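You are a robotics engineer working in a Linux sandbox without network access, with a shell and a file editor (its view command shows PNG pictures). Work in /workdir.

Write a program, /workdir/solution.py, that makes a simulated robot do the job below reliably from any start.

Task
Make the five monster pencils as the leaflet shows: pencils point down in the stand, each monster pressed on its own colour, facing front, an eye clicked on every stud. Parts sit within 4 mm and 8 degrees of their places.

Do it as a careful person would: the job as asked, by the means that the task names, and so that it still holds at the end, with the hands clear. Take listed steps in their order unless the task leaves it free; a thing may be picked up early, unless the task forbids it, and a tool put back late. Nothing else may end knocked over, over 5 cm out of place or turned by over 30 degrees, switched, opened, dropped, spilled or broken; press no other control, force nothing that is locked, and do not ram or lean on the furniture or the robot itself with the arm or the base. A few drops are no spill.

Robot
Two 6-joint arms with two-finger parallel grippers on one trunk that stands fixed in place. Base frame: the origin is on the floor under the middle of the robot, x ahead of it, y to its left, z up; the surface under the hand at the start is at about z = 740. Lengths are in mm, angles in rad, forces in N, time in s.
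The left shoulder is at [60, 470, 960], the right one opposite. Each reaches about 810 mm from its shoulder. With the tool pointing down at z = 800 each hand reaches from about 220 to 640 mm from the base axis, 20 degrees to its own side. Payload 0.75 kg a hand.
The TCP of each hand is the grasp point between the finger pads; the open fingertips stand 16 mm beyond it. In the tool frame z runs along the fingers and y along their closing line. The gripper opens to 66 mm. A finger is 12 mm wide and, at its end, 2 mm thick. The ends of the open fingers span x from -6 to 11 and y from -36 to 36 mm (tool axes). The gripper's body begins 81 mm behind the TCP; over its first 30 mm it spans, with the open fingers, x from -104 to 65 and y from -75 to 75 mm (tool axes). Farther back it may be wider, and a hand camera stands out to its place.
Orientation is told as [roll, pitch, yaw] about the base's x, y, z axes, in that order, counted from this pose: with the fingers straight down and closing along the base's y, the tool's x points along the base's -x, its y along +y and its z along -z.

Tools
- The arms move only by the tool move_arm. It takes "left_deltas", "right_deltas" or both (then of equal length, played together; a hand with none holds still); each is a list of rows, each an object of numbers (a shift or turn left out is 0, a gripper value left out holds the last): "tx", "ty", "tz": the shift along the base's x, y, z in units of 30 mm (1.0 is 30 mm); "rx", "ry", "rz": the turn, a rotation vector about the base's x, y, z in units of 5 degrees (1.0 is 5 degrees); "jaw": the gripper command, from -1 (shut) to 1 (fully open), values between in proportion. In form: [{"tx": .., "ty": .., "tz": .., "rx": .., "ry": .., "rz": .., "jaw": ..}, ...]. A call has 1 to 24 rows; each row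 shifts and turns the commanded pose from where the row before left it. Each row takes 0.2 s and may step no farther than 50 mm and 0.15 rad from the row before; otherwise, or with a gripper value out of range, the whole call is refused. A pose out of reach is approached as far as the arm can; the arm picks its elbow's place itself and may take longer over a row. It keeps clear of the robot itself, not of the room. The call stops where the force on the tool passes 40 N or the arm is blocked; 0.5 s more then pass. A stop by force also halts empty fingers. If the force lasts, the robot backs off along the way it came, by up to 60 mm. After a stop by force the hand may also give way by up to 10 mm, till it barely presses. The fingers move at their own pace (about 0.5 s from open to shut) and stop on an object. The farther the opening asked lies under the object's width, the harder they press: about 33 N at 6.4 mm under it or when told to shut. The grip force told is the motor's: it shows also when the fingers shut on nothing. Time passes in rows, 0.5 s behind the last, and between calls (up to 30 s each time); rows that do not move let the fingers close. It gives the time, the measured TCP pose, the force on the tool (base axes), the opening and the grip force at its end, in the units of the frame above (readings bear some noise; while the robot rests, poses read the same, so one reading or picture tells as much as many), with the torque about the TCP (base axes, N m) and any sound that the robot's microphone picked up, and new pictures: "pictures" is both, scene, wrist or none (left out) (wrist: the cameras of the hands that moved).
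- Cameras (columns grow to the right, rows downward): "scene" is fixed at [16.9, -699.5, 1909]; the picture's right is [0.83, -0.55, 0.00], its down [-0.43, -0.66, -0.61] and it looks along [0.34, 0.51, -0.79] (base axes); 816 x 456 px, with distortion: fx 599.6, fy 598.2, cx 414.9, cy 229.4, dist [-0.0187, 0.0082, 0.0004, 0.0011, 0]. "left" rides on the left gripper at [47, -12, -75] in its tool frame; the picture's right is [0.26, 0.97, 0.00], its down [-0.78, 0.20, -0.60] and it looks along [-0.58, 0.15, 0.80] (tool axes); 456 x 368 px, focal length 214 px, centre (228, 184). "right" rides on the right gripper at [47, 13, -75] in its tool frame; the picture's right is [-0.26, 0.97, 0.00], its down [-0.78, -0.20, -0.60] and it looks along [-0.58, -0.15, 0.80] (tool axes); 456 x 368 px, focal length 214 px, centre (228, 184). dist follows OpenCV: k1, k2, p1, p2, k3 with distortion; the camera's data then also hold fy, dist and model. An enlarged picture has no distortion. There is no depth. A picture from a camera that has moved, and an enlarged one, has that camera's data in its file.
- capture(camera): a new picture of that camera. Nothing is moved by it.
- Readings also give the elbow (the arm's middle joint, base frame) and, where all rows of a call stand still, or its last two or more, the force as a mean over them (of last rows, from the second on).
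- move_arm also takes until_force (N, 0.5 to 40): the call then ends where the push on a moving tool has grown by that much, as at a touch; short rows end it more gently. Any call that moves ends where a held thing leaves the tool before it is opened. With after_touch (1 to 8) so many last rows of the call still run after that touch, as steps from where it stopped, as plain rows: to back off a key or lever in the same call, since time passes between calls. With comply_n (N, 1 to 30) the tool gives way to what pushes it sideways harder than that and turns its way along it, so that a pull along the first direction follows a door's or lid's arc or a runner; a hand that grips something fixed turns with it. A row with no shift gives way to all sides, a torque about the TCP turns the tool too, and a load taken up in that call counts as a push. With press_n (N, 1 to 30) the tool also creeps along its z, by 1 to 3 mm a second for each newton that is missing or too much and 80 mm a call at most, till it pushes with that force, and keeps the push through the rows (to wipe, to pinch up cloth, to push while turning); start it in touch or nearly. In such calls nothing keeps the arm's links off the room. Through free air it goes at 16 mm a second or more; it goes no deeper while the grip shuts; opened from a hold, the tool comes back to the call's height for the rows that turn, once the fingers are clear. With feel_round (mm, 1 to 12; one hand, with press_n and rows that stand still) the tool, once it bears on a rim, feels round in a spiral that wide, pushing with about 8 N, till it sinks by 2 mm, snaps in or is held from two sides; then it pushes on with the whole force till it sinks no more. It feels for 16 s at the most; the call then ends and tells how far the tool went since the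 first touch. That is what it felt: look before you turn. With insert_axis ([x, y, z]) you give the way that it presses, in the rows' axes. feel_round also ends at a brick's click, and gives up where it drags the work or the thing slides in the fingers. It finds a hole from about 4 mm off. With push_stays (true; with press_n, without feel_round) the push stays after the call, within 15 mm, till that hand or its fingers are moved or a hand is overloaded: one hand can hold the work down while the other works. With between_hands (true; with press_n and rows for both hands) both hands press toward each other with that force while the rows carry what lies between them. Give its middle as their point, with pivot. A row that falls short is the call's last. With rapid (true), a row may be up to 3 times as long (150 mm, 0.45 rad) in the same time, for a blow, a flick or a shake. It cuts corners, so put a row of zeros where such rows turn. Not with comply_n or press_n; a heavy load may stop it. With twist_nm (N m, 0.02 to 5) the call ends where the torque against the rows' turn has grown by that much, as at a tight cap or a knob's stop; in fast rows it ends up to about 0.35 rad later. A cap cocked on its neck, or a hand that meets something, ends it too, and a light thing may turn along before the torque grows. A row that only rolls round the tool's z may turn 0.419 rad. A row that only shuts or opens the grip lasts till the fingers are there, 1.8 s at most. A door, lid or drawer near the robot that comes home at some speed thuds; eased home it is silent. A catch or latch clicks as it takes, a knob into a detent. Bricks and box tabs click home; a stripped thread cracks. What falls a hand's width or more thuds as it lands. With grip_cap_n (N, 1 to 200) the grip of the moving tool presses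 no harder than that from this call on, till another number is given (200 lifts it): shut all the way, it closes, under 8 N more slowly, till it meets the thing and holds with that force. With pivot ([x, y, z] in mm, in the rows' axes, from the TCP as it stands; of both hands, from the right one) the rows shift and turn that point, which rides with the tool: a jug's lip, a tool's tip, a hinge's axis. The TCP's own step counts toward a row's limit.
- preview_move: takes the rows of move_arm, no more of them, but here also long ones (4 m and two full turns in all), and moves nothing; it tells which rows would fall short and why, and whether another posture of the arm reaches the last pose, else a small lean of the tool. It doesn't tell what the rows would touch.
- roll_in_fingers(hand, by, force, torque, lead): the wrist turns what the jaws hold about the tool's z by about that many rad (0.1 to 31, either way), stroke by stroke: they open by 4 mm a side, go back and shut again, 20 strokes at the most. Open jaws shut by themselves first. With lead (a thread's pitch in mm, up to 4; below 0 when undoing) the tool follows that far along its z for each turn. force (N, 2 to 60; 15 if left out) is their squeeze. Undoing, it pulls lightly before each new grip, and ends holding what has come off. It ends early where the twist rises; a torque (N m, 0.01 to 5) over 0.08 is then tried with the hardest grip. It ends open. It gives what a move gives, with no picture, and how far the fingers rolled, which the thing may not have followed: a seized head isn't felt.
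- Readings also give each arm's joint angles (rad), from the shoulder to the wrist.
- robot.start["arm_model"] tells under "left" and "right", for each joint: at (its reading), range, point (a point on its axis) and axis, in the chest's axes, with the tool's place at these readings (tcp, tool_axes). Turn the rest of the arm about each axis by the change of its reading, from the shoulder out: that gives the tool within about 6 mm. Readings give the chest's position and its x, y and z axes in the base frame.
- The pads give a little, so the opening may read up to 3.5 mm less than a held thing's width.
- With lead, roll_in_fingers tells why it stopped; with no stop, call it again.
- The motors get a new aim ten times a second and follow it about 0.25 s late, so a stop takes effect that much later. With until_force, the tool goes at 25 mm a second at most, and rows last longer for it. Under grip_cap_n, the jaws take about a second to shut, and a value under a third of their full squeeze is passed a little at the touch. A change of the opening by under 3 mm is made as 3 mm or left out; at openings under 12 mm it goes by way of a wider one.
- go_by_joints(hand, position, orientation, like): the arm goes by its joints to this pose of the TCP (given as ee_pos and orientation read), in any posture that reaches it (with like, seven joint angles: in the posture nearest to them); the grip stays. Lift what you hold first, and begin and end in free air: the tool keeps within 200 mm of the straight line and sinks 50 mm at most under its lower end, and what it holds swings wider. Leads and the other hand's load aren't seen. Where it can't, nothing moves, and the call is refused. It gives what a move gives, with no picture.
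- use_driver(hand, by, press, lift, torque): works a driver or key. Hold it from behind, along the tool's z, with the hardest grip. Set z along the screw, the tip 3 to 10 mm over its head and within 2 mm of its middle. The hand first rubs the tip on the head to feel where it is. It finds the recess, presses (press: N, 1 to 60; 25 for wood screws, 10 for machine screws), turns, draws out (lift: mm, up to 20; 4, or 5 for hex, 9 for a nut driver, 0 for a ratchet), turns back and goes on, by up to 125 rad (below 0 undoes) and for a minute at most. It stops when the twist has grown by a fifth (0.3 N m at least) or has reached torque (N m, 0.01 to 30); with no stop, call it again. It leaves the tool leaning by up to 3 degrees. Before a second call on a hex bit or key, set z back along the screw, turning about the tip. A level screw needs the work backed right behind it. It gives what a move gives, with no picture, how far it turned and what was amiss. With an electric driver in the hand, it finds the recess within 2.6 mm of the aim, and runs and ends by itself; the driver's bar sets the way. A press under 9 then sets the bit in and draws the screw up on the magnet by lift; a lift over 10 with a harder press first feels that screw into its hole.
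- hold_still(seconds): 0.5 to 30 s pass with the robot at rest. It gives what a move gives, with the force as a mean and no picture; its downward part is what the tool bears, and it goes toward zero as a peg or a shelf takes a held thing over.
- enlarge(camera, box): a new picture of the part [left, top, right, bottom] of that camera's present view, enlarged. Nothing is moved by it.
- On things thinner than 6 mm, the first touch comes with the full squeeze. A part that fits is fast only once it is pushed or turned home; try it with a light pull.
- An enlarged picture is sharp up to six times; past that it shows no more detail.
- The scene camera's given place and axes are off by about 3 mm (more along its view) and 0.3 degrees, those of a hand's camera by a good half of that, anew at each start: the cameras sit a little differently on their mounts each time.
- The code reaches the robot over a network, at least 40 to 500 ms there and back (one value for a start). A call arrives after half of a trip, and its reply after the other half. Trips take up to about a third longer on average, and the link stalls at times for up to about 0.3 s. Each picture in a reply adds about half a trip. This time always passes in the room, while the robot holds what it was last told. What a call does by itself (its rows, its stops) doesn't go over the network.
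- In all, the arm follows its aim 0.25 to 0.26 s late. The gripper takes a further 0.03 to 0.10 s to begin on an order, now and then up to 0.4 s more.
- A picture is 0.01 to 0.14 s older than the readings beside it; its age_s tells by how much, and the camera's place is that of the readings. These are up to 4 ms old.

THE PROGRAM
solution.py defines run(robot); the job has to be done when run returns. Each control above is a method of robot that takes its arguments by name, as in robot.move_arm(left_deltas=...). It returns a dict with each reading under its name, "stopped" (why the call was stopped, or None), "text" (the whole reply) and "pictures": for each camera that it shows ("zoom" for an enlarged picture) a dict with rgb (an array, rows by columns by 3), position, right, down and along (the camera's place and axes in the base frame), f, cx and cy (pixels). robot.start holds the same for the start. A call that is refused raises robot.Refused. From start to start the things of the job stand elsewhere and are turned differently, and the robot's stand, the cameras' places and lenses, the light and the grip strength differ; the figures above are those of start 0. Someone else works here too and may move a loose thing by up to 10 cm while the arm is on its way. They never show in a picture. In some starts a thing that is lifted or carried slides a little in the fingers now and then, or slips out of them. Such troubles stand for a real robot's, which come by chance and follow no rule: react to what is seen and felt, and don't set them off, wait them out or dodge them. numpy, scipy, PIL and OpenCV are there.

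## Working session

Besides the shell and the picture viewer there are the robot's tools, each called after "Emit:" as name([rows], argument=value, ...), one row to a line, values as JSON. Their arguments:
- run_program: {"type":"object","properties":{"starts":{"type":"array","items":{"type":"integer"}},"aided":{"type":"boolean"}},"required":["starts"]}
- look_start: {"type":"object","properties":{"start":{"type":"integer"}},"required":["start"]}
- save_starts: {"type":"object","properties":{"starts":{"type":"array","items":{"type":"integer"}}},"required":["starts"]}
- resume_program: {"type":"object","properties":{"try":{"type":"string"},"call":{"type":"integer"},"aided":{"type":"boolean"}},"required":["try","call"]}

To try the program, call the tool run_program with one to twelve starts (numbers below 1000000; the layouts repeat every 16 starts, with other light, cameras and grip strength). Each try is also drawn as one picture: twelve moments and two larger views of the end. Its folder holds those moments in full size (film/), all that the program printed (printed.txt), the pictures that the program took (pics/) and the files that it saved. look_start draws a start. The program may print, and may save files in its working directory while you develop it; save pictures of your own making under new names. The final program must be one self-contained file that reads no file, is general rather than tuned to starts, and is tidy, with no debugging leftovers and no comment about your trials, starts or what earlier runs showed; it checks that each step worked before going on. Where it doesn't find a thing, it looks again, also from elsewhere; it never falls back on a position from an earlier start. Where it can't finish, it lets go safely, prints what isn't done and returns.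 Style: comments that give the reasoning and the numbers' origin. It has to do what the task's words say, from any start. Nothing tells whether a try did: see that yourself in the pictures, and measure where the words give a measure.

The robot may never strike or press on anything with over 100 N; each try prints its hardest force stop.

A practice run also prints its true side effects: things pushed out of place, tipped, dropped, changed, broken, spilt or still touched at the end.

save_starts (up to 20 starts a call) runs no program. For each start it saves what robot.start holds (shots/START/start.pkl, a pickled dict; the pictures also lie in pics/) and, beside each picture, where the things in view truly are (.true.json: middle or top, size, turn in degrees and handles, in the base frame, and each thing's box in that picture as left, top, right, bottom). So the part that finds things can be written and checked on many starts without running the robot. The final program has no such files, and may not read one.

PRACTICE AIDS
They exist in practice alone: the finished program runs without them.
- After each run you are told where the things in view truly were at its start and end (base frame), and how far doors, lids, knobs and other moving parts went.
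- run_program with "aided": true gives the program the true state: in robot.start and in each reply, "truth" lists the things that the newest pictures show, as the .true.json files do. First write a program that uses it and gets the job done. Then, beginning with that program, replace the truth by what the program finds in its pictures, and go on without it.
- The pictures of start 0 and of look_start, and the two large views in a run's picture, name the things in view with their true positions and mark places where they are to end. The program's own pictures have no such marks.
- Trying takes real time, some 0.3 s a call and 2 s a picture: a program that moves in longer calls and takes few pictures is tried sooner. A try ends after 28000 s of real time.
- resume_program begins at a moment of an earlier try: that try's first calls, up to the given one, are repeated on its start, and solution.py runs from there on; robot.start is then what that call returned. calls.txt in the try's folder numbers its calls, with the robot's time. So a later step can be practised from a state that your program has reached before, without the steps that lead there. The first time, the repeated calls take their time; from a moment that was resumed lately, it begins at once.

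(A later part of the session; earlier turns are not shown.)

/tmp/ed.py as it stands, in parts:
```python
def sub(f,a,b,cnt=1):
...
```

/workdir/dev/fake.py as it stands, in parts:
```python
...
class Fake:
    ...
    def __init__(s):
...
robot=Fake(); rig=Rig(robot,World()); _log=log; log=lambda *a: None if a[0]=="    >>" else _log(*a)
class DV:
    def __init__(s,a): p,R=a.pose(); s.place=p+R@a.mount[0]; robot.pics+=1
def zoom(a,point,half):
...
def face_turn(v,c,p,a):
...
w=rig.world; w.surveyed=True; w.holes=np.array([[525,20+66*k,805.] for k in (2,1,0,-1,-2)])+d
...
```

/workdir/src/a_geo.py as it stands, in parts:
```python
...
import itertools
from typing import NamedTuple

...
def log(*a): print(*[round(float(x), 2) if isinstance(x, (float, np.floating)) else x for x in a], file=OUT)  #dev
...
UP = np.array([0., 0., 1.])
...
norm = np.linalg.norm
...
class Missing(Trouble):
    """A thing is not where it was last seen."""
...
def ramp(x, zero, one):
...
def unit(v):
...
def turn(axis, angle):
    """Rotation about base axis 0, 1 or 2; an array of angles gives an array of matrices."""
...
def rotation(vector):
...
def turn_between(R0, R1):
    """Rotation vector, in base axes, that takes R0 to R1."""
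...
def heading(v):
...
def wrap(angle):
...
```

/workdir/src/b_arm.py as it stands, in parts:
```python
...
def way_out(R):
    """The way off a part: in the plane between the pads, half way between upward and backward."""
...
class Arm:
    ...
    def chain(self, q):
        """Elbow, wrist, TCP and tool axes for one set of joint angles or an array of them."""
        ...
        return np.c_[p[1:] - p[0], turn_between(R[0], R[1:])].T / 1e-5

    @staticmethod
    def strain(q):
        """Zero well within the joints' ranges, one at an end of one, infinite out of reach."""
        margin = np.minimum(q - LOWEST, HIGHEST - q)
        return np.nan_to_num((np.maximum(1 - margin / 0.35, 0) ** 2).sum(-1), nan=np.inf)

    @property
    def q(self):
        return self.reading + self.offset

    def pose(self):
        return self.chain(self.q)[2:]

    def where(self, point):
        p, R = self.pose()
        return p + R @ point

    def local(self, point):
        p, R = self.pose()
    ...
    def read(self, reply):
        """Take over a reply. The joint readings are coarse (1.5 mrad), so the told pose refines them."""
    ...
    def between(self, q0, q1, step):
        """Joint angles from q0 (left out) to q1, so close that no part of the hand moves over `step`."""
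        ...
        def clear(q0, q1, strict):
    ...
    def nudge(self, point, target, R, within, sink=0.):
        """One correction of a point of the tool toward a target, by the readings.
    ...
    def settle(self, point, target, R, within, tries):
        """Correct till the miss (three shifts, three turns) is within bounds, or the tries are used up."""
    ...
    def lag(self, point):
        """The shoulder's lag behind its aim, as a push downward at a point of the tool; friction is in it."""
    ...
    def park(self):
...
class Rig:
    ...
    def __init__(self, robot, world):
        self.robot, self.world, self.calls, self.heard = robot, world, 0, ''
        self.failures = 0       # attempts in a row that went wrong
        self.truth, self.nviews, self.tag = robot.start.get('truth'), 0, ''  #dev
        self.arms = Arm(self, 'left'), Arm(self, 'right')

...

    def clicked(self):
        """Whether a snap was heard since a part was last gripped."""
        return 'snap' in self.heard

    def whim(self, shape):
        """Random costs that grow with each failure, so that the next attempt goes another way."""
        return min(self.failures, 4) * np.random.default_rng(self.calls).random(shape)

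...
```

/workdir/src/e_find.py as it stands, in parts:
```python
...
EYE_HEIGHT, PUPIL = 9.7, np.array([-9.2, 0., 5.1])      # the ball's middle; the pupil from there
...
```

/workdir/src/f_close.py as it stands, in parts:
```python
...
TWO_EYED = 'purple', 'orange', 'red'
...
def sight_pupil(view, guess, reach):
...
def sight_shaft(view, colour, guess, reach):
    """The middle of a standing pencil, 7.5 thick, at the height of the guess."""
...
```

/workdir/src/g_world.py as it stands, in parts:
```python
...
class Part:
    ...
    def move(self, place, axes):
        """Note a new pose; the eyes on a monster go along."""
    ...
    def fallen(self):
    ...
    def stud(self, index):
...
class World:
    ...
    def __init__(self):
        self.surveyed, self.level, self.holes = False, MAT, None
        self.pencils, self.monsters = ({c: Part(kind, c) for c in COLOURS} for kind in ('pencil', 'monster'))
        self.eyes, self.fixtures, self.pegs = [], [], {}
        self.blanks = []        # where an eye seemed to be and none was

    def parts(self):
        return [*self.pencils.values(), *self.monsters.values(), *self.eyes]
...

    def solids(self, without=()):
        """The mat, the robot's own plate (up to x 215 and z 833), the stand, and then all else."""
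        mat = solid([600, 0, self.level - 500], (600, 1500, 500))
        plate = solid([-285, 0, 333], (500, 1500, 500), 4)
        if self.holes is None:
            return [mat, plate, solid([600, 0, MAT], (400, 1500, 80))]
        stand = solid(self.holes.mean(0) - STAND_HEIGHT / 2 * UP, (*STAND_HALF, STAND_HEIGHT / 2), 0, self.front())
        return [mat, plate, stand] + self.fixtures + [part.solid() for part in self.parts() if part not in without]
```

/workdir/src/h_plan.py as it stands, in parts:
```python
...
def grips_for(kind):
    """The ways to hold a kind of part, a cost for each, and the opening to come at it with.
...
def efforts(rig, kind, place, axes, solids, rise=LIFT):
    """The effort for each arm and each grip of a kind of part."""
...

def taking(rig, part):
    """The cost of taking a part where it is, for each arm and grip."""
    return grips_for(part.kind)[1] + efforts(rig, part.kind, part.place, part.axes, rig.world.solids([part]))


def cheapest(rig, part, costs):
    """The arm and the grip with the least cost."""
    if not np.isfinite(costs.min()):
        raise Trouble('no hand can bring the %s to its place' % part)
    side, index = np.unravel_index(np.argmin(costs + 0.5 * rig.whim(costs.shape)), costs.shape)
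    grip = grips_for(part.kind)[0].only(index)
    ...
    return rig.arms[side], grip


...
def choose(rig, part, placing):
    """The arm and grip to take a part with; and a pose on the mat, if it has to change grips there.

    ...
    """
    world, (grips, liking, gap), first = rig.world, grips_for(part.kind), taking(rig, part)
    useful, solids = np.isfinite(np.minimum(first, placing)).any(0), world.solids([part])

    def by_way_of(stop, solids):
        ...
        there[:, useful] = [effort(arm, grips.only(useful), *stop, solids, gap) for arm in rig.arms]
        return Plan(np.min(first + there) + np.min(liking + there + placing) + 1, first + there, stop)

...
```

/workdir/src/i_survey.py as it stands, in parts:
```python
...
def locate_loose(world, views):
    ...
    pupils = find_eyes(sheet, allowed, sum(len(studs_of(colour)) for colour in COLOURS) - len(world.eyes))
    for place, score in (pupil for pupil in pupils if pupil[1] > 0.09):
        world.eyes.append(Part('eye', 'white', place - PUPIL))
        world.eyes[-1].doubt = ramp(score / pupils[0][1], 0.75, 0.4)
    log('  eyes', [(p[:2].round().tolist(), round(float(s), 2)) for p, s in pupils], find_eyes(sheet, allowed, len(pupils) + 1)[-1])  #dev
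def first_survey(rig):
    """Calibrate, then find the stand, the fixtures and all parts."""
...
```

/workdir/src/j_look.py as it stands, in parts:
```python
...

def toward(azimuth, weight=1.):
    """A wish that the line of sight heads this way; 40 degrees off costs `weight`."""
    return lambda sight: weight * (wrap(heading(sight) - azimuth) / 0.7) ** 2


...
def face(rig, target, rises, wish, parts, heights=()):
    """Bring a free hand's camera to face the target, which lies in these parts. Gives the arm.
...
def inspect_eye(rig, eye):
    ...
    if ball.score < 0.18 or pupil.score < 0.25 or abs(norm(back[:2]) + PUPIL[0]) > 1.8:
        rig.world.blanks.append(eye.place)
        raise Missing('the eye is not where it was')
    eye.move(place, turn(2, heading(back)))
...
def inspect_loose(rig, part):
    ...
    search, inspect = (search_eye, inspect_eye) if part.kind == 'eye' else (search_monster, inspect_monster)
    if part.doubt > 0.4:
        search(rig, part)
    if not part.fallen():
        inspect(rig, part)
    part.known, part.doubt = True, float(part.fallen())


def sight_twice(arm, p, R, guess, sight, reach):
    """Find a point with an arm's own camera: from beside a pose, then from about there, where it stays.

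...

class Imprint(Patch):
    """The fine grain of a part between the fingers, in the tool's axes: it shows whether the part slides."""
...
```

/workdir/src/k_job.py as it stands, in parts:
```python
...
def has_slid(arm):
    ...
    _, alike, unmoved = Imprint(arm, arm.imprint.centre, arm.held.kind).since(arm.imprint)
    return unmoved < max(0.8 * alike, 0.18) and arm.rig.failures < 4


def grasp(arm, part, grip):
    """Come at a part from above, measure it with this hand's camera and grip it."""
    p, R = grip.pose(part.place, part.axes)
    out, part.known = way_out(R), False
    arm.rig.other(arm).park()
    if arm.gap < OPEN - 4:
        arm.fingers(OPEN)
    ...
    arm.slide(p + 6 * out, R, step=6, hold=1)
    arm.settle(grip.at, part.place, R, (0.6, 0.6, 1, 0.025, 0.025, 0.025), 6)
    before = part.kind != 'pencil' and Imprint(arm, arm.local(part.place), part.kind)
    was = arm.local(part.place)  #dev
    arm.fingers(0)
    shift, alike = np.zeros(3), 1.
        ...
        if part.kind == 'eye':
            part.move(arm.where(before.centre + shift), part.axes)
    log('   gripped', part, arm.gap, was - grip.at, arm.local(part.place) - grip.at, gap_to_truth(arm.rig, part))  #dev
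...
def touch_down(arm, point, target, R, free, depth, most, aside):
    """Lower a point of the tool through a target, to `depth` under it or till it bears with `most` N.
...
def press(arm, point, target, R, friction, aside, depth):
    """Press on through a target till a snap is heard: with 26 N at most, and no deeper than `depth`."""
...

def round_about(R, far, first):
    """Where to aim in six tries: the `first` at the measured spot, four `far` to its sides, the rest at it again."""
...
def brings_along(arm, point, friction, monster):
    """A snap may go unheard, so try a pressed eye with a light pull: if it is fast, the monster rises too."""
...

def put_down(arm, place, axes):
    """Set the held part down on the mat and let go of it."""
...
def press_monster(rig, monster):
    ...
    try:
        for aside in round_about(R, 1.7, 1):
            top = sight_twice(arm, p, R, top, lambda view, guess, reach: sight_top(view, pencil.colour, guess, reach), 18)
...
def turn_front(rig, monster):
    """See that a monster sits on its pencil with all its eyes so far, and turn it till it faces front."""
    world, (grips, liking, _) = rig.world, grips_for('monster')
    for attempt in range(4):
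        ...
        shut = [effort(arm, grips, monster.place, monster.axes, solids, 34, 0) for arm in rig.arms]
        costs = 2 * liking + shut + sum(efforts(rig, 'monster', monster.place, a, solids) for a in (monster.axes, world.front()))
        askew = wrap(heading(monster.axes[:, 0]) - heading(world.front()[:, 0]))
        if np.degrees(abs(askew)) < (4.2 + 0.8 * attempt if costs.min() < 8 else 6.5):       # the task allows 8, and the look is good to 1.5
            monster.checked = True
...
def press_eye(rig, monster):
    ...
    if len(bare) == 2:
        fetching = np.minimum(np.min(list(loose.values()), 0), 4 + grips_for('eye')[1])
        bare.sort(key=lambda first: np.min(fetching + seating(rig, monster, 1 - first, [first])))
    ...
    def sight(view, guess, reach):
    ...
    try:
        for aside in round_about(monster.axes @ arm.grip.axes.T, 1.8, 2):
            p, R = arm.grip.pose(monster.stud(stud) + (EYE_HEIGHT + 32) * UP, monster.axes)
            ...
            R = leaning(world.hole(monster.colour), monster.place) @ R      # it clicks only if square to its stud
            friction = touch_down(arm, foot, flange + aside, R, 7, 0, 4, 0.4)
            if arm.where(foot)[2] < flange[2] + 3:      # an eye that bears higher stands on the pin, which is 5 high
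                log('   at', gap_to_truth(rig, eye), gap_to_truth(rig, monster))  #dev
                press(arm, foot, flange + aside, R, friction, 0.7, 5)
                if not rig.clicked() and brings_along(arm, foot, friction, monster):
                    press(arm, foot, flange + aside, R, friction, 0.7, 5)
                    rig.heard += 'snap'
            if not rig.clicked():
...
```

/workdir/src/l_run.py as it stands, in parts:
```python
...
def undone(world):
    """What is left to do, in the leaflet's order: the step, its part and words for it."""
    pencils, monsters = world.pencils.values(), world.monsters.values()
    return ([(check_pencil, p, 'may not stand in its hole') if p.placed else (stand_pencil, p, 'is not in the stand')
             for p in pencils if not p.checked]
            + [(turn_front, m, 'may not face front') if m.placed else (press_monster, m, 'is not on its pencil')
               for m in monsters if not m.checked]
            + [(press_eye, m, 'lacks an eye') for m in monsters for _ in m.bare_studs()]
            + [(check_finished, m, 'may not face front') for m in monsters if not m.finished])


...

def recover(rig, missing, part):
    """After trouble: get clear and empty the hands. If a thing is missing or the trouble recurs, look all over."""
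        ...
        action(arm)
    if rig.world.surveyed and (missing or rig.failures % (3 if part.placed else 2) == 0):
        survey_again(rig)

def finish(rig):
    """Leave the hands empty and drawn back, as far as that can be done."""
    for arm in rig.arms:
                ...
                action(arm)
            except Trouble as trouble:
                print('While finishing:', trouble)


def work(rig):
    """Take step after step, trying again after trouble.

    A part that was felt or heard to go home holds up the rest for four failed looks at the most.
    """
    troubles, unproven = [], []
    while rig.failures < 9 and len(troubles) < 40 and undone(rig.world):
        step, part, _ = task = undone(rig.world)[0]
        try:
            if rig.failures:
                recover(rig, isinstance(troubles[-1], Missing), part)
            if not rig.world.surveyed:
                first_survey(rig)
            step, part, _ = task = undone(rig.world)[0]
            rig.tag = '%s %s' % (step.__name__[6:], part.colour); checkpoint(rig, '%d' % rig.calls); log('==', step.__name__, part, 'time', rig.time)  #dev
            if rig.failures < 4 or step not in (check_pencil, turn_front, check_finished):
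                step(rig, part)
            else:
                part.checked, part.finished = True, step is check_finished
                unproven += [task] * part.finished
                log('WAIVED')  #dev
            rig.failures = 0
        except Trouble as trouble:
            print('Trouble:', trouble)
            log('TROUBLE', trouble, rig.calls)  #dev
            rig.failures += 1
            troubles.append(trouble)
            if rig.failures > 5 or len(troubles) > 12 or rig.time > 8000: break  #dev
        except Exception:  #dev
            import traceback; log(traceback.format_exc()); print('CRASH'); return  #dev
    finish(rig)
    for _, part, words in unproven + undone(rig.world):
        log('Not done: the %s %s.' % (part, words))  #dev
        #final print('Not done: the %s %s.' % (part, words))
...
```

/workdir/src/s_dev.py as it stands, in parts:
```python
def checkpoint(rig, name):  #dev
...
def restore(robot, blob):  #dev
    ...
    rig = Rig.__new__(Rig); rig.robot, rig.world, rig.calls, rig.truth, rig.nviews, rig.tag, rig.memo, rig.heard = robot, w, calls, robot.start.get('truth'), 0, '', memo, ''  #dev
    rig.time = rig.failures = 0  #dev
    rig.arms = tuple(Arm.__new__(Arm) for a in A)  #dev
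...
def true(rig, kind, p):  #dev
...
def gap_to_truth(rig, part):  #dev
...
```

```bash
cd /workdir; cp -r src /tmp/src_043; head -12 src/a_geo.py; cat > /tmp/e1.py <<'E'
exec(open('/workdir/dev/ed.py').read())
# --- per-step records of failures
sub('b_arm.py',"""        self.failures = 0       # attempts in a row that went wrong
""","""        self.grips = []         # those used in the present attempt, each with its arm
        self.failed = []        # such a list for each attempt at the present step that went wrong
""")
sub('b_arm.py','''    def clicked(self):''','''    @property
    def failures(self):
        return len(self.failed)

    def clicked(self):''')
sub('b_arm.py','''        """Random costs that grow with each failure, so that the next attempt goes another way."""
        return min(self.failures, 4) * np''','''        """Random costs that grow over three failures, so that the next attempt looks from elsewhere."""
        return self.failures % 4 * np''')
sub('s_dev.py',"rig.time = rig.failures = 0  #dev","rig.time, rig.failed, rig.grips = 0, [], []; w.plain_pupil = getattr(w, 'plain_pupil', 0) or 0.45  #dev")
sub('h_plan.py','''def taking(rig, part):
    """The cost of taking a part where it is, for each arm and grip."""
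    return grips_for(part.kind)[1] + efforts(''','''def dislike(rig, kind):
    """A cost for each arm and grip as such; it is higher for those like one that has failed at this step."""
    grips, cost, _ = grips_for(kind)
    costs = np.array([cost, cost])
    for arm, grip in itertools.chain(*rig.failed):
        costs[rig.arms.index(arm)] += ramp(norm(turn_between(grip.axes, grips.axes), axis=1), 0.6, 0)
    return costs


def taking(rig, part):
    """The cost of taking a part where it is, for each arm and grip."""
    return dislike(rig, part.kind) + efforts(''')
sub('h_plan.py',"np.argmin(costs + 0.5 * rig.whim(costs.shape))","costs.argmin()")
sub('h_plan.py',"""    world, (grips, liking, gap), first = rig.world, grips_for(part.kind), taking(rig, part)
""","""    world, (grips, _, gap), again, first = rig.world, grips_for(part.kind), dislike(rig, part.kind), taking(rig, part)
""")
sub('h_plan.py',"np.min(liking + there + placing)","np.min(again + there + placing)")
sub('k_job.py',"world, (grips, liking, _) = rig.world, grips_for('monster')","world, grips = rig.world, grips_for('monster')[0]")
sub('k_job.py',"""        costs = 2 * liking + shut + sum(efforts(rig, 'monster', monster.place, a, solids) for a in (monster.axes, world.front()))
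        askew = wrap(heading(monster.axes[:, 0]) - heading(world.front()[:, 0]))
""","""        costs = 2 * dislike(rig, 'monster') + shut + sum(efforts(rig, 'monster', monster.place, axes, solids)
                                                         for axes in (monster.axes, world.front()))
        askew = world.askew(monster)
""")
sub('k_job.py',"4 + grips_for('eye')[1])","4 + dislike(rig, 'eye'))")
sub('g_world.py','''    def solids(self, without=()):''','''    def askew(self, monster):
        return wrap(heading(monster.axes[:, 0]) - heading(self.front()[:, 0]))

    def solids(self, without=()):''')
sub('l_run.py','''    """What is left to do, in the leaflet's order: the step, its part and words for it."""
''','''    """What is left to do, in the leaflet's order: the step, its part and words for it.

    A monster that has turned since it was set may go on creeping, so it gets its last look last.
    """
''')
sub('l_run.py',"""            + [(check_finished, m, 'may not face front') for m in monsters if not m.finished])""",
"""            + [(check_finished, m, 'may not face front')
               for m in sorted(monsters, key=lambda m: world.surveyed and abs(world.askew(m))) if not m.finished])""")
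sub('l_run.py',"def recover(rig, missing, part):","def recover(rig, missing):")
sub('l_run.py',"rig.failures % (3 if part.placed else 2) == 0","rig.failures % 3 == 0")
between('l_run.py','def work(rig):','    finish(rig)\n','''def work(rig):
    """Take step after step. After trouble a step is tried again in another way, twelve times at the most.

    A part that was felt or heard to go home holds up the rest for four failed looks at the most.
    """
    failed, troubles, unproven = defaultdict(list), [], []
    while rig.failures < 12 and len(troubles) < 60 and undone(rig.world):
        try:
            if rig.failures:
                recover(rig, isinstance(troubles[-1], Missing))
            if not rig.world.surveyed:
                first_survey(rig)
            step, part, _ = task = undone(rig.world)[0]
            rig.failed, rig.grips = failed[step, part], []
            rig.tag = '%s %s' % (step.__name__[6:], part.colour); checkpoint(rig, '%d' % rig.calls); log('==', step.__name__, part, 'time', rig.time, 'failures', rig.failures)  #dev
            if rig.failures < 4 or step not in (check_pencil, turn_front, check_finished):
                step(rig, part)
            else:
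                part.checked, part.finished = True, step is check_finished
                unproven += [task] * part.finished
                log('WAIVED')  #dev
            rig.failed.clear()
        except (Trouble, ValueError) as trouble:        # the latter where there is nothing to choose from
            print('Trouble:', trouble)
            log('TROUBLE', trouble, rig.calls)  #dev
            if not isinstance(trouble, Trouble): import traceback; log(traceback.format_exc()); print('CRASH')  #dev
            troubles.append(trouble)
            rig.failed.append(rig.grips)
            rig.grips = []
            if rig.failures > 7 or len(troubles) > 16 or rig.time > 9000: break  #dev
        except Exception:  #dev
            import traceback; log(traceback.format_exc()); print('CRASH'); return  #dev
''')
sub('l_run.py',"            except Trouble as trouble:\n                print('While","            except (Trouble, ValueError) as trouble:\n                print('While")
sub('a_geo.py',"from typing import","from collections import defaultdict\nfrom typing import")
# --- slides, rings
sub('k_job.py',"unmoved < max(0.8 * alike, 0.18) and arm.rig.failures < 4","unmoved < min(alike, max(0.8 * alike, 0.18)) and arm.rig.failures < 6")
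between('k_job.py','def round_about(','    sides = ','''def round_about(rig, R, far, first):
    """Where to aim in six tries: the `first` at the measured spot, four `far` to its sides, the rest at it again.

    Each further attempt begins at another side.
    """
    closing = far * turn(2, 2. * rig.failures) @ unit(R[:, 1] * [1, 1, 0])
''')
sub('k_job.py',"round_about(R, 1.7, 1)","round_about(rig, R, 1.7, 1)")
sub('k_job.py',"round_about(monster.axes @","round_about(rig, monster.axes @")
# --- the eye's pupil before closing
sub('k_job.py','''def grasp(arm, part, grip):''','''def close_in(arm, part, grip, R):
    """Bring the open fingers round a part. Gives its imprint there, unless it is a pencil.

    On the last stretch the hand may stray by 2 without the readings showing it, and an eye would
    be turned by the pad that met it first. Its pupil shows that error, where it is in sight.
    """
    for _ in range(3):
        arm.settle(grip.at, part.place, R, (0.6, 0.6, 1, 0.025, 0.025, 0.025), 6)
        imprint = part.kind != 'pencil' and Imprint(arm, arm.local(part.place), part.kind)
        if part.kind != 'eye' or part.fallen():
            break
        expected = arm.local(part.place + part.axes @ PUPIL)
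        pupil = sight_pupil(imprint.view, expected, 4.5)
        stray = (pupil.point - expected) * (pupil.score > 0.6)
        log('   stray', stray, pupil.score, 'left', arm.local(part.place) + stray - grip.at)  #dev
        part.move(arm.where(imprint.centre + stray), part.axes)
        if (np.abs(imprint.centre + stray - grip.at) < (1.6, 0.9, 1.6)).all() or not stray.any():
            break
    return imprint


def grasp(arm, part, grip):''')
sub('k_job.py',"""    out, part.known = way_out(R), False
""","""    out, part.known = way_out(R), False
    arm.rig.grips.append((arm, grip))
""")
sub('k_job.py',"""    arm.settle(grip.at, part.place, R, (0.6, 0.6, 1, 0.025, 0.025, 0.025), 6)
    before = part.kind != 'pencil' and Imprint(arm, arm.local(part.place), part.kind)
    was = arm.local(part.place)  #dev
""","""    before = close_in(arm, part, grip, R)
    was = arm.local(part.place)
""")
sub('k_job.py',"part.move(arm.where(before.centre + shift), part.axes)","part.move(arm.where(was + shift), part.axes)")
# --- the monster's turn before an eye clicks
sub('j_look.py','''class Imprint(Patch):''','''def sight_askew(observer, monster, eye):
    """By how much a monster on its pencil would have to turn to face as an eye does; zero if it isn't plain."""
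    view = observer.zoom(monster.place - 30 * UP, 60)
    high, low = (sight_shaft(view, monster.colour, monster.place - deep * UP, 12) for deep in (43, 80))
    axes = rotation(np.cross(UP, unit(high.point - low.point)))
    angle, plain = face_turn(view, monster.colour, high.point + 43 * axes[:, 2], axes)
    askew = wrap(heading(eye.axes[:, 0]) - angle)
    log('   askew', np.degrees(askew), 'monster', np.degrees(angle), 'scores', high.score, low.score, plain, 'az', np.degrees(heading(monster.place - view.place)), true(observer.rig, 'monster', monster.place), gap_to_truth(observer.rig, eye))  #dev
    return askew * (plain > 0.15 and min(high.score, low.score) > 0.3 and abs(askew) < 0.5)


class Imprint(Patch):''')
sub('k_job.py','''def put_down(arm, place, axes):''','''def square_up(arm, foot, target, R, monster, stud):
    """With an eye on its pin, bring a two-eyed monster to face as the eye does. Gives the new target.

    The pin finds its way into the eye by turning the monster, 5 degrees for each mm that the aim
    was off, and the click would fix that. Moving the eye back by as much turns it back.
    """
    rig, front = arm.rig, heading(monster.axes[:, 0])
    own = [monster, arm.held, *monster.eyes.values(), rig.world.pencils[monster.colour]]
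    try:
        observer = face(rig, monster.place - 10 * UP, (-16, -8, 0), toward(front, 2, 0.9), own, (14, -70))
    except Unseen:
        return target
    for _ in range(3):
        askew = sight_askew(observer, monster, arm.held)
        target = np.r_[arm.where(foot)[:2], target[2]] + askew * np.cross(UP, monster.stud(stud) - monster.place)
        if abs(askew) < 0.06 or rig.clicked():
            break
        for _ in range(3):
            arm.nudge(foot, target, R, (0.3, 0.3, 1, 0.025, 0.025, 0.025), 0.1)
            log('    square', arm.where(foot) - target, 'lag', arm.lag(foot))  #dev
            if norm((arm.where(foot) - target)[:2]) < 0.5:
                break
    observer.park()
    return target


def put_down(arm, place, axes):''')
sub('j_look.py','''def toward(azimuth, weight=1.):
    """A wish that the line of sight heads this way; 40 degrees off costs `weight`."""
    return lambda sight: weight * (wrap(heading(sight) - azimuth) / 0.7) ** 2
''','''def toward(azimuth, weight=1., most=np.pi):
    """A wish that the line of sight heads this way, within `most`; 40 degrees off costs `weight`."""
    def wish(sight):
        off = np.abs(wrap(heading(sight) - azimuth))
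        return np.where(off <= most, weight * (off / 0.7) ** 2, np.inf)
    return wish
''')
sub('k_job.py',"""            friction = touch_down(arm, foot, flange + aside, R, 7, 0, 4, 0.4)
""","""            target = flange + aside
            friction = touch_down(arm, foot, target, R, 7, 0, 4, 0.4)
""")
sub('k_job.py',"""                press(arm, foot, flange + aside, R, friction, 0.7, 5)
                if not rig.clicked() and brings_along(arm, foot, friction, monster):
                    press(arm, foot, flange + aside, R, friction, 0.7, 5)
""","""                if monster.colour in TWO_EYED and not rig.clicked():
                    target = square_up(arm, foot, target, R, monster, stud)
                press(arm, foot, target, R, friction, 0.7, 5)
                if not rig.clicked() and brings_along(arm, foot, friction, monster):
                    press(arm, foot, target, R, friction, 0.7, 5)
""")
# --- lost eyes
sub('j_look.py',"""        rig.world.blanks.append(eye.place)
""","",2)
sub('j_look.py',"""    if part.doubt > 0.4:
        search(rig, part)
    if not part.fallen():
        inspect(rig, part)
""","""    try:
        if part.doubt > 0.4:
            search(rig, part)
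        if not part.fallen():
            inspect(rig, part)
    except (Missing, Unseen) as trouble:
        rig.world.blanks += [part.place] * (part.kind == 'eye')
        raise Missing(trouble) from trouble
""")
sub('g_world.py',"""        self.blanks = []        # where an eye seemed to be and none was
""","""        self.blanks = []        # where an eye seemed to be and none was
        self.plain_pupil = 0.   # how plainly an upright eye shows from above, in this light
""")
sub('i_survey.py',"""    for place, score in (pupil""","""    world.plain_pupil = world.plain_pupil or pupils[0][1]
    for place, score in (pupil""")
sub('i_survey.py',"score / pupils[0][1]","score / world.plain_pupil")
E
python3 /tmp/e1.py; grep -n "class Trouble" -A12 src/a_geo.py; grep -n "def turn_between" -A6 src/a_geo.py; grep -n "failures" src/*.py | cut -c1-140; cat src/t_10.py dev/fake.py
```

```text
"""Make the five monster pencils: pencils into the stand, monsters onto them, eyes onto the studs.

Lengths are in mm, angles in rad unless a name or comment says degrees, all in the base frame.
"""
import itertools
from typing import NamedTuple

import cv2
import numpy as np
from scipy.sparse import coo_matrix
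from scipy.sparse.csgraph import connected_components
from scipy.spatial.transform import Rotation
26:class Trouble(Exception):
27-    """A step could not be done as planned; the message says what was seen."""
28-
29-
30-class Missing(Trouble):
31-    """A thing is not where it was last seen."""
32-
33-
34-class Unseen(Trouble):
35-    """No camera can be brought to face a thing."""
36-
37-
38-def ramp(x, zero, one):
61:def turn_between(R0, R1):
62-    """Rotation vector, in base axes, that takes R0 to R1."""
63-    return Rotation.from_matrix(R1 @ np.swapaxes(R0, -1, -2)).as_rotvec()
64-
65-
66-def tool(azimuth, tilt, roll=0):
67-    """Tool axes, from degrees: the fingers lean `tilt` from straight down toward `azimuth`.
src/b_arm.py:479:    def failures(self):
src/b_arm.py:487:        """Random costs that grow over three failures, so that the next attempt looks from elsewhere."""
src/b_arm.py:488:        return self.failures % 4 * np.random.default_rng(self.calls).random(shape)
src/i_survey.py:19:    shift, shots = 35 * np.array([np.sin(3 * rig.failures), np.sin(4 * rig.failures), 0]), []
src/k_job.py:19:    return unmoved < min(alike, max(0.8 * alike, 0.18)) and arm.rig.failures < 6
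src/k_job.py:166:    closing = far * turn(2, 2. * rig.failures) @ unit(R[:, 1] * [1, 1, 0])
src/k_job.py:389:    if rig.failures < 2:        # each press may turn it a little
src/l_run.py:44:    if rig.world.surveyed and (missing or rig.failures % 3 == 0):
src/l_run.py:64:    while rig.failures < 12 and len(troubles) < 60 and undone(rig.world):
src/l_run.py:66:            if rig.failures:
src/l_run.py:72:            rig.tag = '%s %s' % (step.__name__[6:], part.colour); checkpoint(rig, '%d' % rig.calls); log('==', step.__name__
src/l_run.py:73:            if rig.failures < 4 or step not in (check_pencil, turn_front, check_finished):
src/l_run.py:87:            if rig.failures > 7 or len(troubles) > 16 or rig.time > 9000: break  #dev


_travel = Arm.travel
def slipping_travel(self, goal, without=(), **options):
    w, memo = self.rig.world, self.rig.__dict__.setdefault('memo', {})
    part = self.held
    if part and part.place[2] < 880 and self.chain(goal)[2][2] > 930:
        done = sum(e.placed for e in w.eyes); y = w.holes[2][1]
        key = part.colour if part.kind == 'monster' else (part.kind, done)
        if key not in memo and (y < 45 and key in ('red', ('eye', 7)) or 45 < y < 95 and key in (('eye', 5), ('eye', 7))):
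            memo[key] = 1
            corners = [self.q] + self.route(goal, self.obstacles(without))
            way = np.concatenate([self.between(a, b, 24) for a, b in zip(corners, corners[1:])])
            self.follow(way[:max(1, len(way) // 4)], 20, anew=True, hold=1)
            self.fingers(OPEN); self.fingers(0); log('INJECTED SLIP', part, part.place)
    return _travel(self, goal, without, **options)
Arm.travel = slipping_travel
"""kinematic smoke test without vision: python3 dev/fake.py layout"""
import sys,os
exec(open('/workdir/dev/off.py').read()); os.chdir('/tmp'); OUT=open('/tmp/fake%s.txt'%sys.argv[1],'w',buffering=1)
n=int(sys.argv[1]); d=np.r_[SHIFT[n%16],0]
class Fake:
    class Refused(Exception): pass
    def __init__(s):
        s.start=pickle.load(open(f'/workdir/shots/{n%16}/start.pkl','rb')); s.t=0; s.pics=0; s.gap={'left':66,'right':66}; s.q={}
    def move_arm(s,**k):
        r={'stopped':None,'text':''}
        for a in rig.arms:
            q=s.q.setdefault(a.name,a.reading.copy()); rows=k.get(a.name+'_deltas',[]); assert len(rows)<=24
            p,R=a.chain(q)[2:]
            for row in rows:
                t=30*np.array([row.get(x,0) for x in('tx','ty','tz')]); w=np.radians(5)*np.array([row.get(x,0) for x in('rx','ry','rz')]); assert norm(t)<50 and norm(w)<0.15,(t,w)
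                p=p+t; R=rotation(w)@R; s.t+=.2
                for _ in range(3):
                    _,_,p0,R0=a.chain(q); q=q+np.linalg.solve(a.jacobian(q),np.r_[p-p0,turn_between(R0,R)])
                if 'jaw' in row:
                    g=(row['jaw']+1)*33
                    if g<1:
                        part=min(rig.world.parts(),key=lambda P:norm(P.place-p)); g={'pencil':6,'monster':38,'eye':17.3}[part.kind]
                    s.gap[a.name]=g
            s.q[a.name]=q; x=s.__dict__.setdefault('x'+a.name,q+SAG); x=np.clip(x,q+SAG-PLAY/2,q+SAG+PLAY/2); s.__dict__['x'+a.name]=x
            _,_,p,R=a.chain(x)
            r.update({a.name+'_joint angles':np.insert(x,2,0),a.name+'_ee_pos':p,a.name+'_orientation':Rotation.from_matrix(R@DOWNWARD).as_euler('xyz'),a.name+'_finger_gap':s.gap[a.name],a.name+'_force':[0,0,0]})
            if a.held and rows and a.held.place[2]>900:
                z=(p+R@a.grip.at)[2]
                if z<{'monster':931,'eye':963,'pencil':0}[a.held.kind] and norm((p[:2]-rig.world.holes[:,:2]),axis=1).min()<30: r['text']='heard: snap'
        s.t+=.7; r['time']=s.t; return r
robot=Fake(); rig=Rig(robot,World()); _log=log; log=lambda *a: None if a[0]=="    >>" else _log(*a)
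class DV:
    def __init__(s,a): p,R=a.pose(); s.place=p+R@a.mount[0]; robot.pics+=1
def zoom(a,point,half):
    at,l=a.pixel(a.local(point))
    if (at<0).any() or (at>a.lens[2]).any(): raise Trouble('camera does not face')
    m=np.minimum(at,a.lens[2]-at).min()/l
    if m<14: log('MARGIN',m)
    return DV(a)
Arm.zoom=zoom; Arm.picture=lambda a:None; Arm.view=lambda a,p:DV(a); Rig.kept=lambda s,v:v
S=lambda v,g:Sighting(v.place,g,1.); sight_foot=lambda v,m:S(v,m.place+SOCKET*UP)
sight_seated=lambda v,m,k,r:S(v,m.eyes[k].place); sight_ball=sight_pupil=lambda v,g,r:S(v,g); sight_stud=sight_top=sight_shaft=lambda v,c,g,r:S(v,g); sight_crown=lambda v,m,g,r,t=0:(S(v,g),0.)
seen=set()
def face_turn(v,c,p,a):
    m=rig.world.monsters[c]; e=0
    if not m.bare_studs() and c not in seen: seen.add(c); e=rng.choice([-.17,.17])
    return heading(m.axes[:,0])+e,1.
inspect_pencil=lambda *a:None; checkpoint=lambda *a:None
def inspect_eye(rig,e): face(rig,e.place,(-75,-67,-59),from_above,[e]).zoom(e.place,36); e.known=True; e.move(e.place,turn(2,heading(e.axes[:,0])))
class Mosaic:
    def __init__(s,v,c,*a): s.c=c; s.at=np.zeros((1,1,2))
    ring=blur=lambda *a:1; grey=0
    def best(s,x): return s.c,1
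def survey_again(*a): pass
class Imprint:
    def __init__(s,a,at,k): s.centre=at; robot.pics+=1
    def since(s,e): return np.zeros(3),1.,1.
w=rig.world; w.surveyed=True; w.holes=np.array([[525,20+66*k,805.] for k in (2,1,0,-1,-2)])+d
old=ck('023_start7','pencils').world; w.fixtures=[f+np.r_[d-[-100,0,0],np.zeros(13)] for f in old.fixtures[:1]]
for c in COLOURS:
    w.pencils[c].move(np.array([507.,TP[c],767])+d,lying(old.pencils[c].axes[:,2] if 0 else np.array([1.,0,0]))); w.monsters[c].move(np.array([*TM[c][:2],792.])+d,turn(2,np.radians(TM[c][2]+90))); w.pegs[c]=w.monsters[c].place
    p=w.pencils[c]; w.fixtures+=[solid(p.place+p.axes@[11,0,al],(8,22,7),0,p.axes) for al in(-42,48)]+[solid(w.pegs[c]-20*UP,(0,0,20),4)]
rng=np.random.default_rng(n)
for i,xy in enumerate([(432,-120),(432,-172),(432,-223),(432,-276),(377,-145),(377,-199),(377,-250),(377,-302)]): w.eyes.append(Part('eye','white',np.r_[xy,758.7]+d,turn(2,rng.uniform(-3,3) if i==n%8 else 0.)))
rig.time=0
for a in rig.arms: a.aim=a.reading-SAG; robot.q[a.name]=a.aim.copy()
t=time.time(); work(rig); print(n,'calls',rig.calls,'sim',round(robot.t),'pics',robot.pics,'cpu',round(time.time()-t),'undone',len(undone(w)))
```

```bash
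cd /workdir; python3 - <<'E'
s=open('dev/fake.py').read()
s=s.replace("def __init__(s,a,at,k): s.centre=at; robot.pics+=1","def __init__(s,a,at,k): s.centre=at; s.view=DV(a)")
open('dev/fake.py','w').write(s)
E
python3 build.py; (python3 dev/fake.py 4 & python3 dev/fake.py 1; wait) 2>&1 | tail; grep -c askew /tmp/fake4.txt /tmp/fake1.txt; grep "TROUBLE\|MARGIN" /tmp/fake4.txt /tmp/fake1.txt | head; for r in runs/043*; do stat -c '%y %n' $r/over.pkl $r/o.txt; done; cat build.py
```

```text
1 calls 1062 sim 2841 pics 224 cpu 104 undone 0
4 calls 1132 sim 2954 pics 235 cpu 123 undone 0
/tmp/fake4.txt:0
/tmp/fake1.txt:0
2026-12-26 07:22:53.430231424 +0000 runs/043_start209/over.pkl
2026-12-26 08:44:31.970438036 +0000 runs/043_start209/o.txt
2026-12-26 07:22:57.574231598 +0000 runs/043_start210/over.pkl
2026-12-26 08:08:44.290347450 +0000 runs/043_start210/o.txt
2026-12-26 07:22:58.470231636 +0000 runs/043_start214/over.pkl
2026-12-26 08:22:58.546383481 +0000 runs/043_start214/o.txt
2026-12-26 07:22:54.762231480 +0000 runs/043_start223/over.pkl
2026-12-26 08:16:09.754366239 +0000 runs/043_start223/o.txt
"""python3 build.py [final] [extra files...]: join src/[a-s]_*.py (+ extras) into solution.py"""
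import sys,glob,re
final='final' in sys.argv; extra=[a for a in sys.argv[1:] if a.endswith('.py')]; ck=[a for a in sys.argv[1:] if ':' in a]
files=sorted(glob.glob('/workdir/src/[a-s]_*.py'))+['/workdir/src/'+e for e in extra]
out=[]
for f in files:
    for l in open(f):
        if l.rstrip().endswith('#dev'):
            if not final: out.append(l)
        elif l.lstrip().startswith('#final '):
            if final: out.append(l.replace('#final ',''))
        else: out.append(l)
s=''.join(out)
for c in ck:
    import base64,pickle
    r,n=c.split(':'); b=open(f'/workdir/runs/{r}/ck_{n}.pkl','rb').read(); s+='\nBLOB=%r\n'%base64.b64encode(b); print('resume',r,'call',pickle.loads(b)[0])
if final: s=re.sub(r'\n{4,}','\n\n\n',s).rstrip()+'\n'
open('/workdir/solution.py','w').write(s)
```

```bash
cd /workdir && ls src dev runs | head -100 && python3 build.py && wc solution.py
```

```text
dev:
ba.py
base0.py
comp.py
ed.py
fake.py
fakeall.sh
fit.py
hand.py
kin0.py
lib1.py
lib2.py
meas.py
off.py
sfm.py
show.py
sum.sh
sv.py
t1.py
t2.py
t3.py
t4.py
t5.py
t6.py
t7.py
t8.py
t9.py
u.py
vis1.py

runs:
002_start4
003_start4
004_start0
005_start0
005_start6
006_start0
007_start0
008_start0
009_start0
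010_start0
011_start0
012_start0
013_start1
014_start0
015_start0
016_start0
017_start0
018_start0
019_start0
020_start0
020_start4
020_start6
020_start8
021_start1
021_start13
021_start14
021_start4
021_start6
021_start8
022_start20
022_start23
022_start27
022_start30
022_start31
022_start34
022_start44
022_start8
023_start0
023_start4
023_start6
023_start7
024_start0
025_start0
026_start11
026_start14
026_start15
026_start2
026_start5
026_start9
027_start7
028_start7
029_start7
030_start48
030_start52
030_start55
030_start59
031_start64
031_start68
031_start71
031_start75
032_start80
032_start85
032_start91
033_start100
033_start103
033_start107
033_start96
034_start96
035_start112
  2441  16661 126557 solution.py
```

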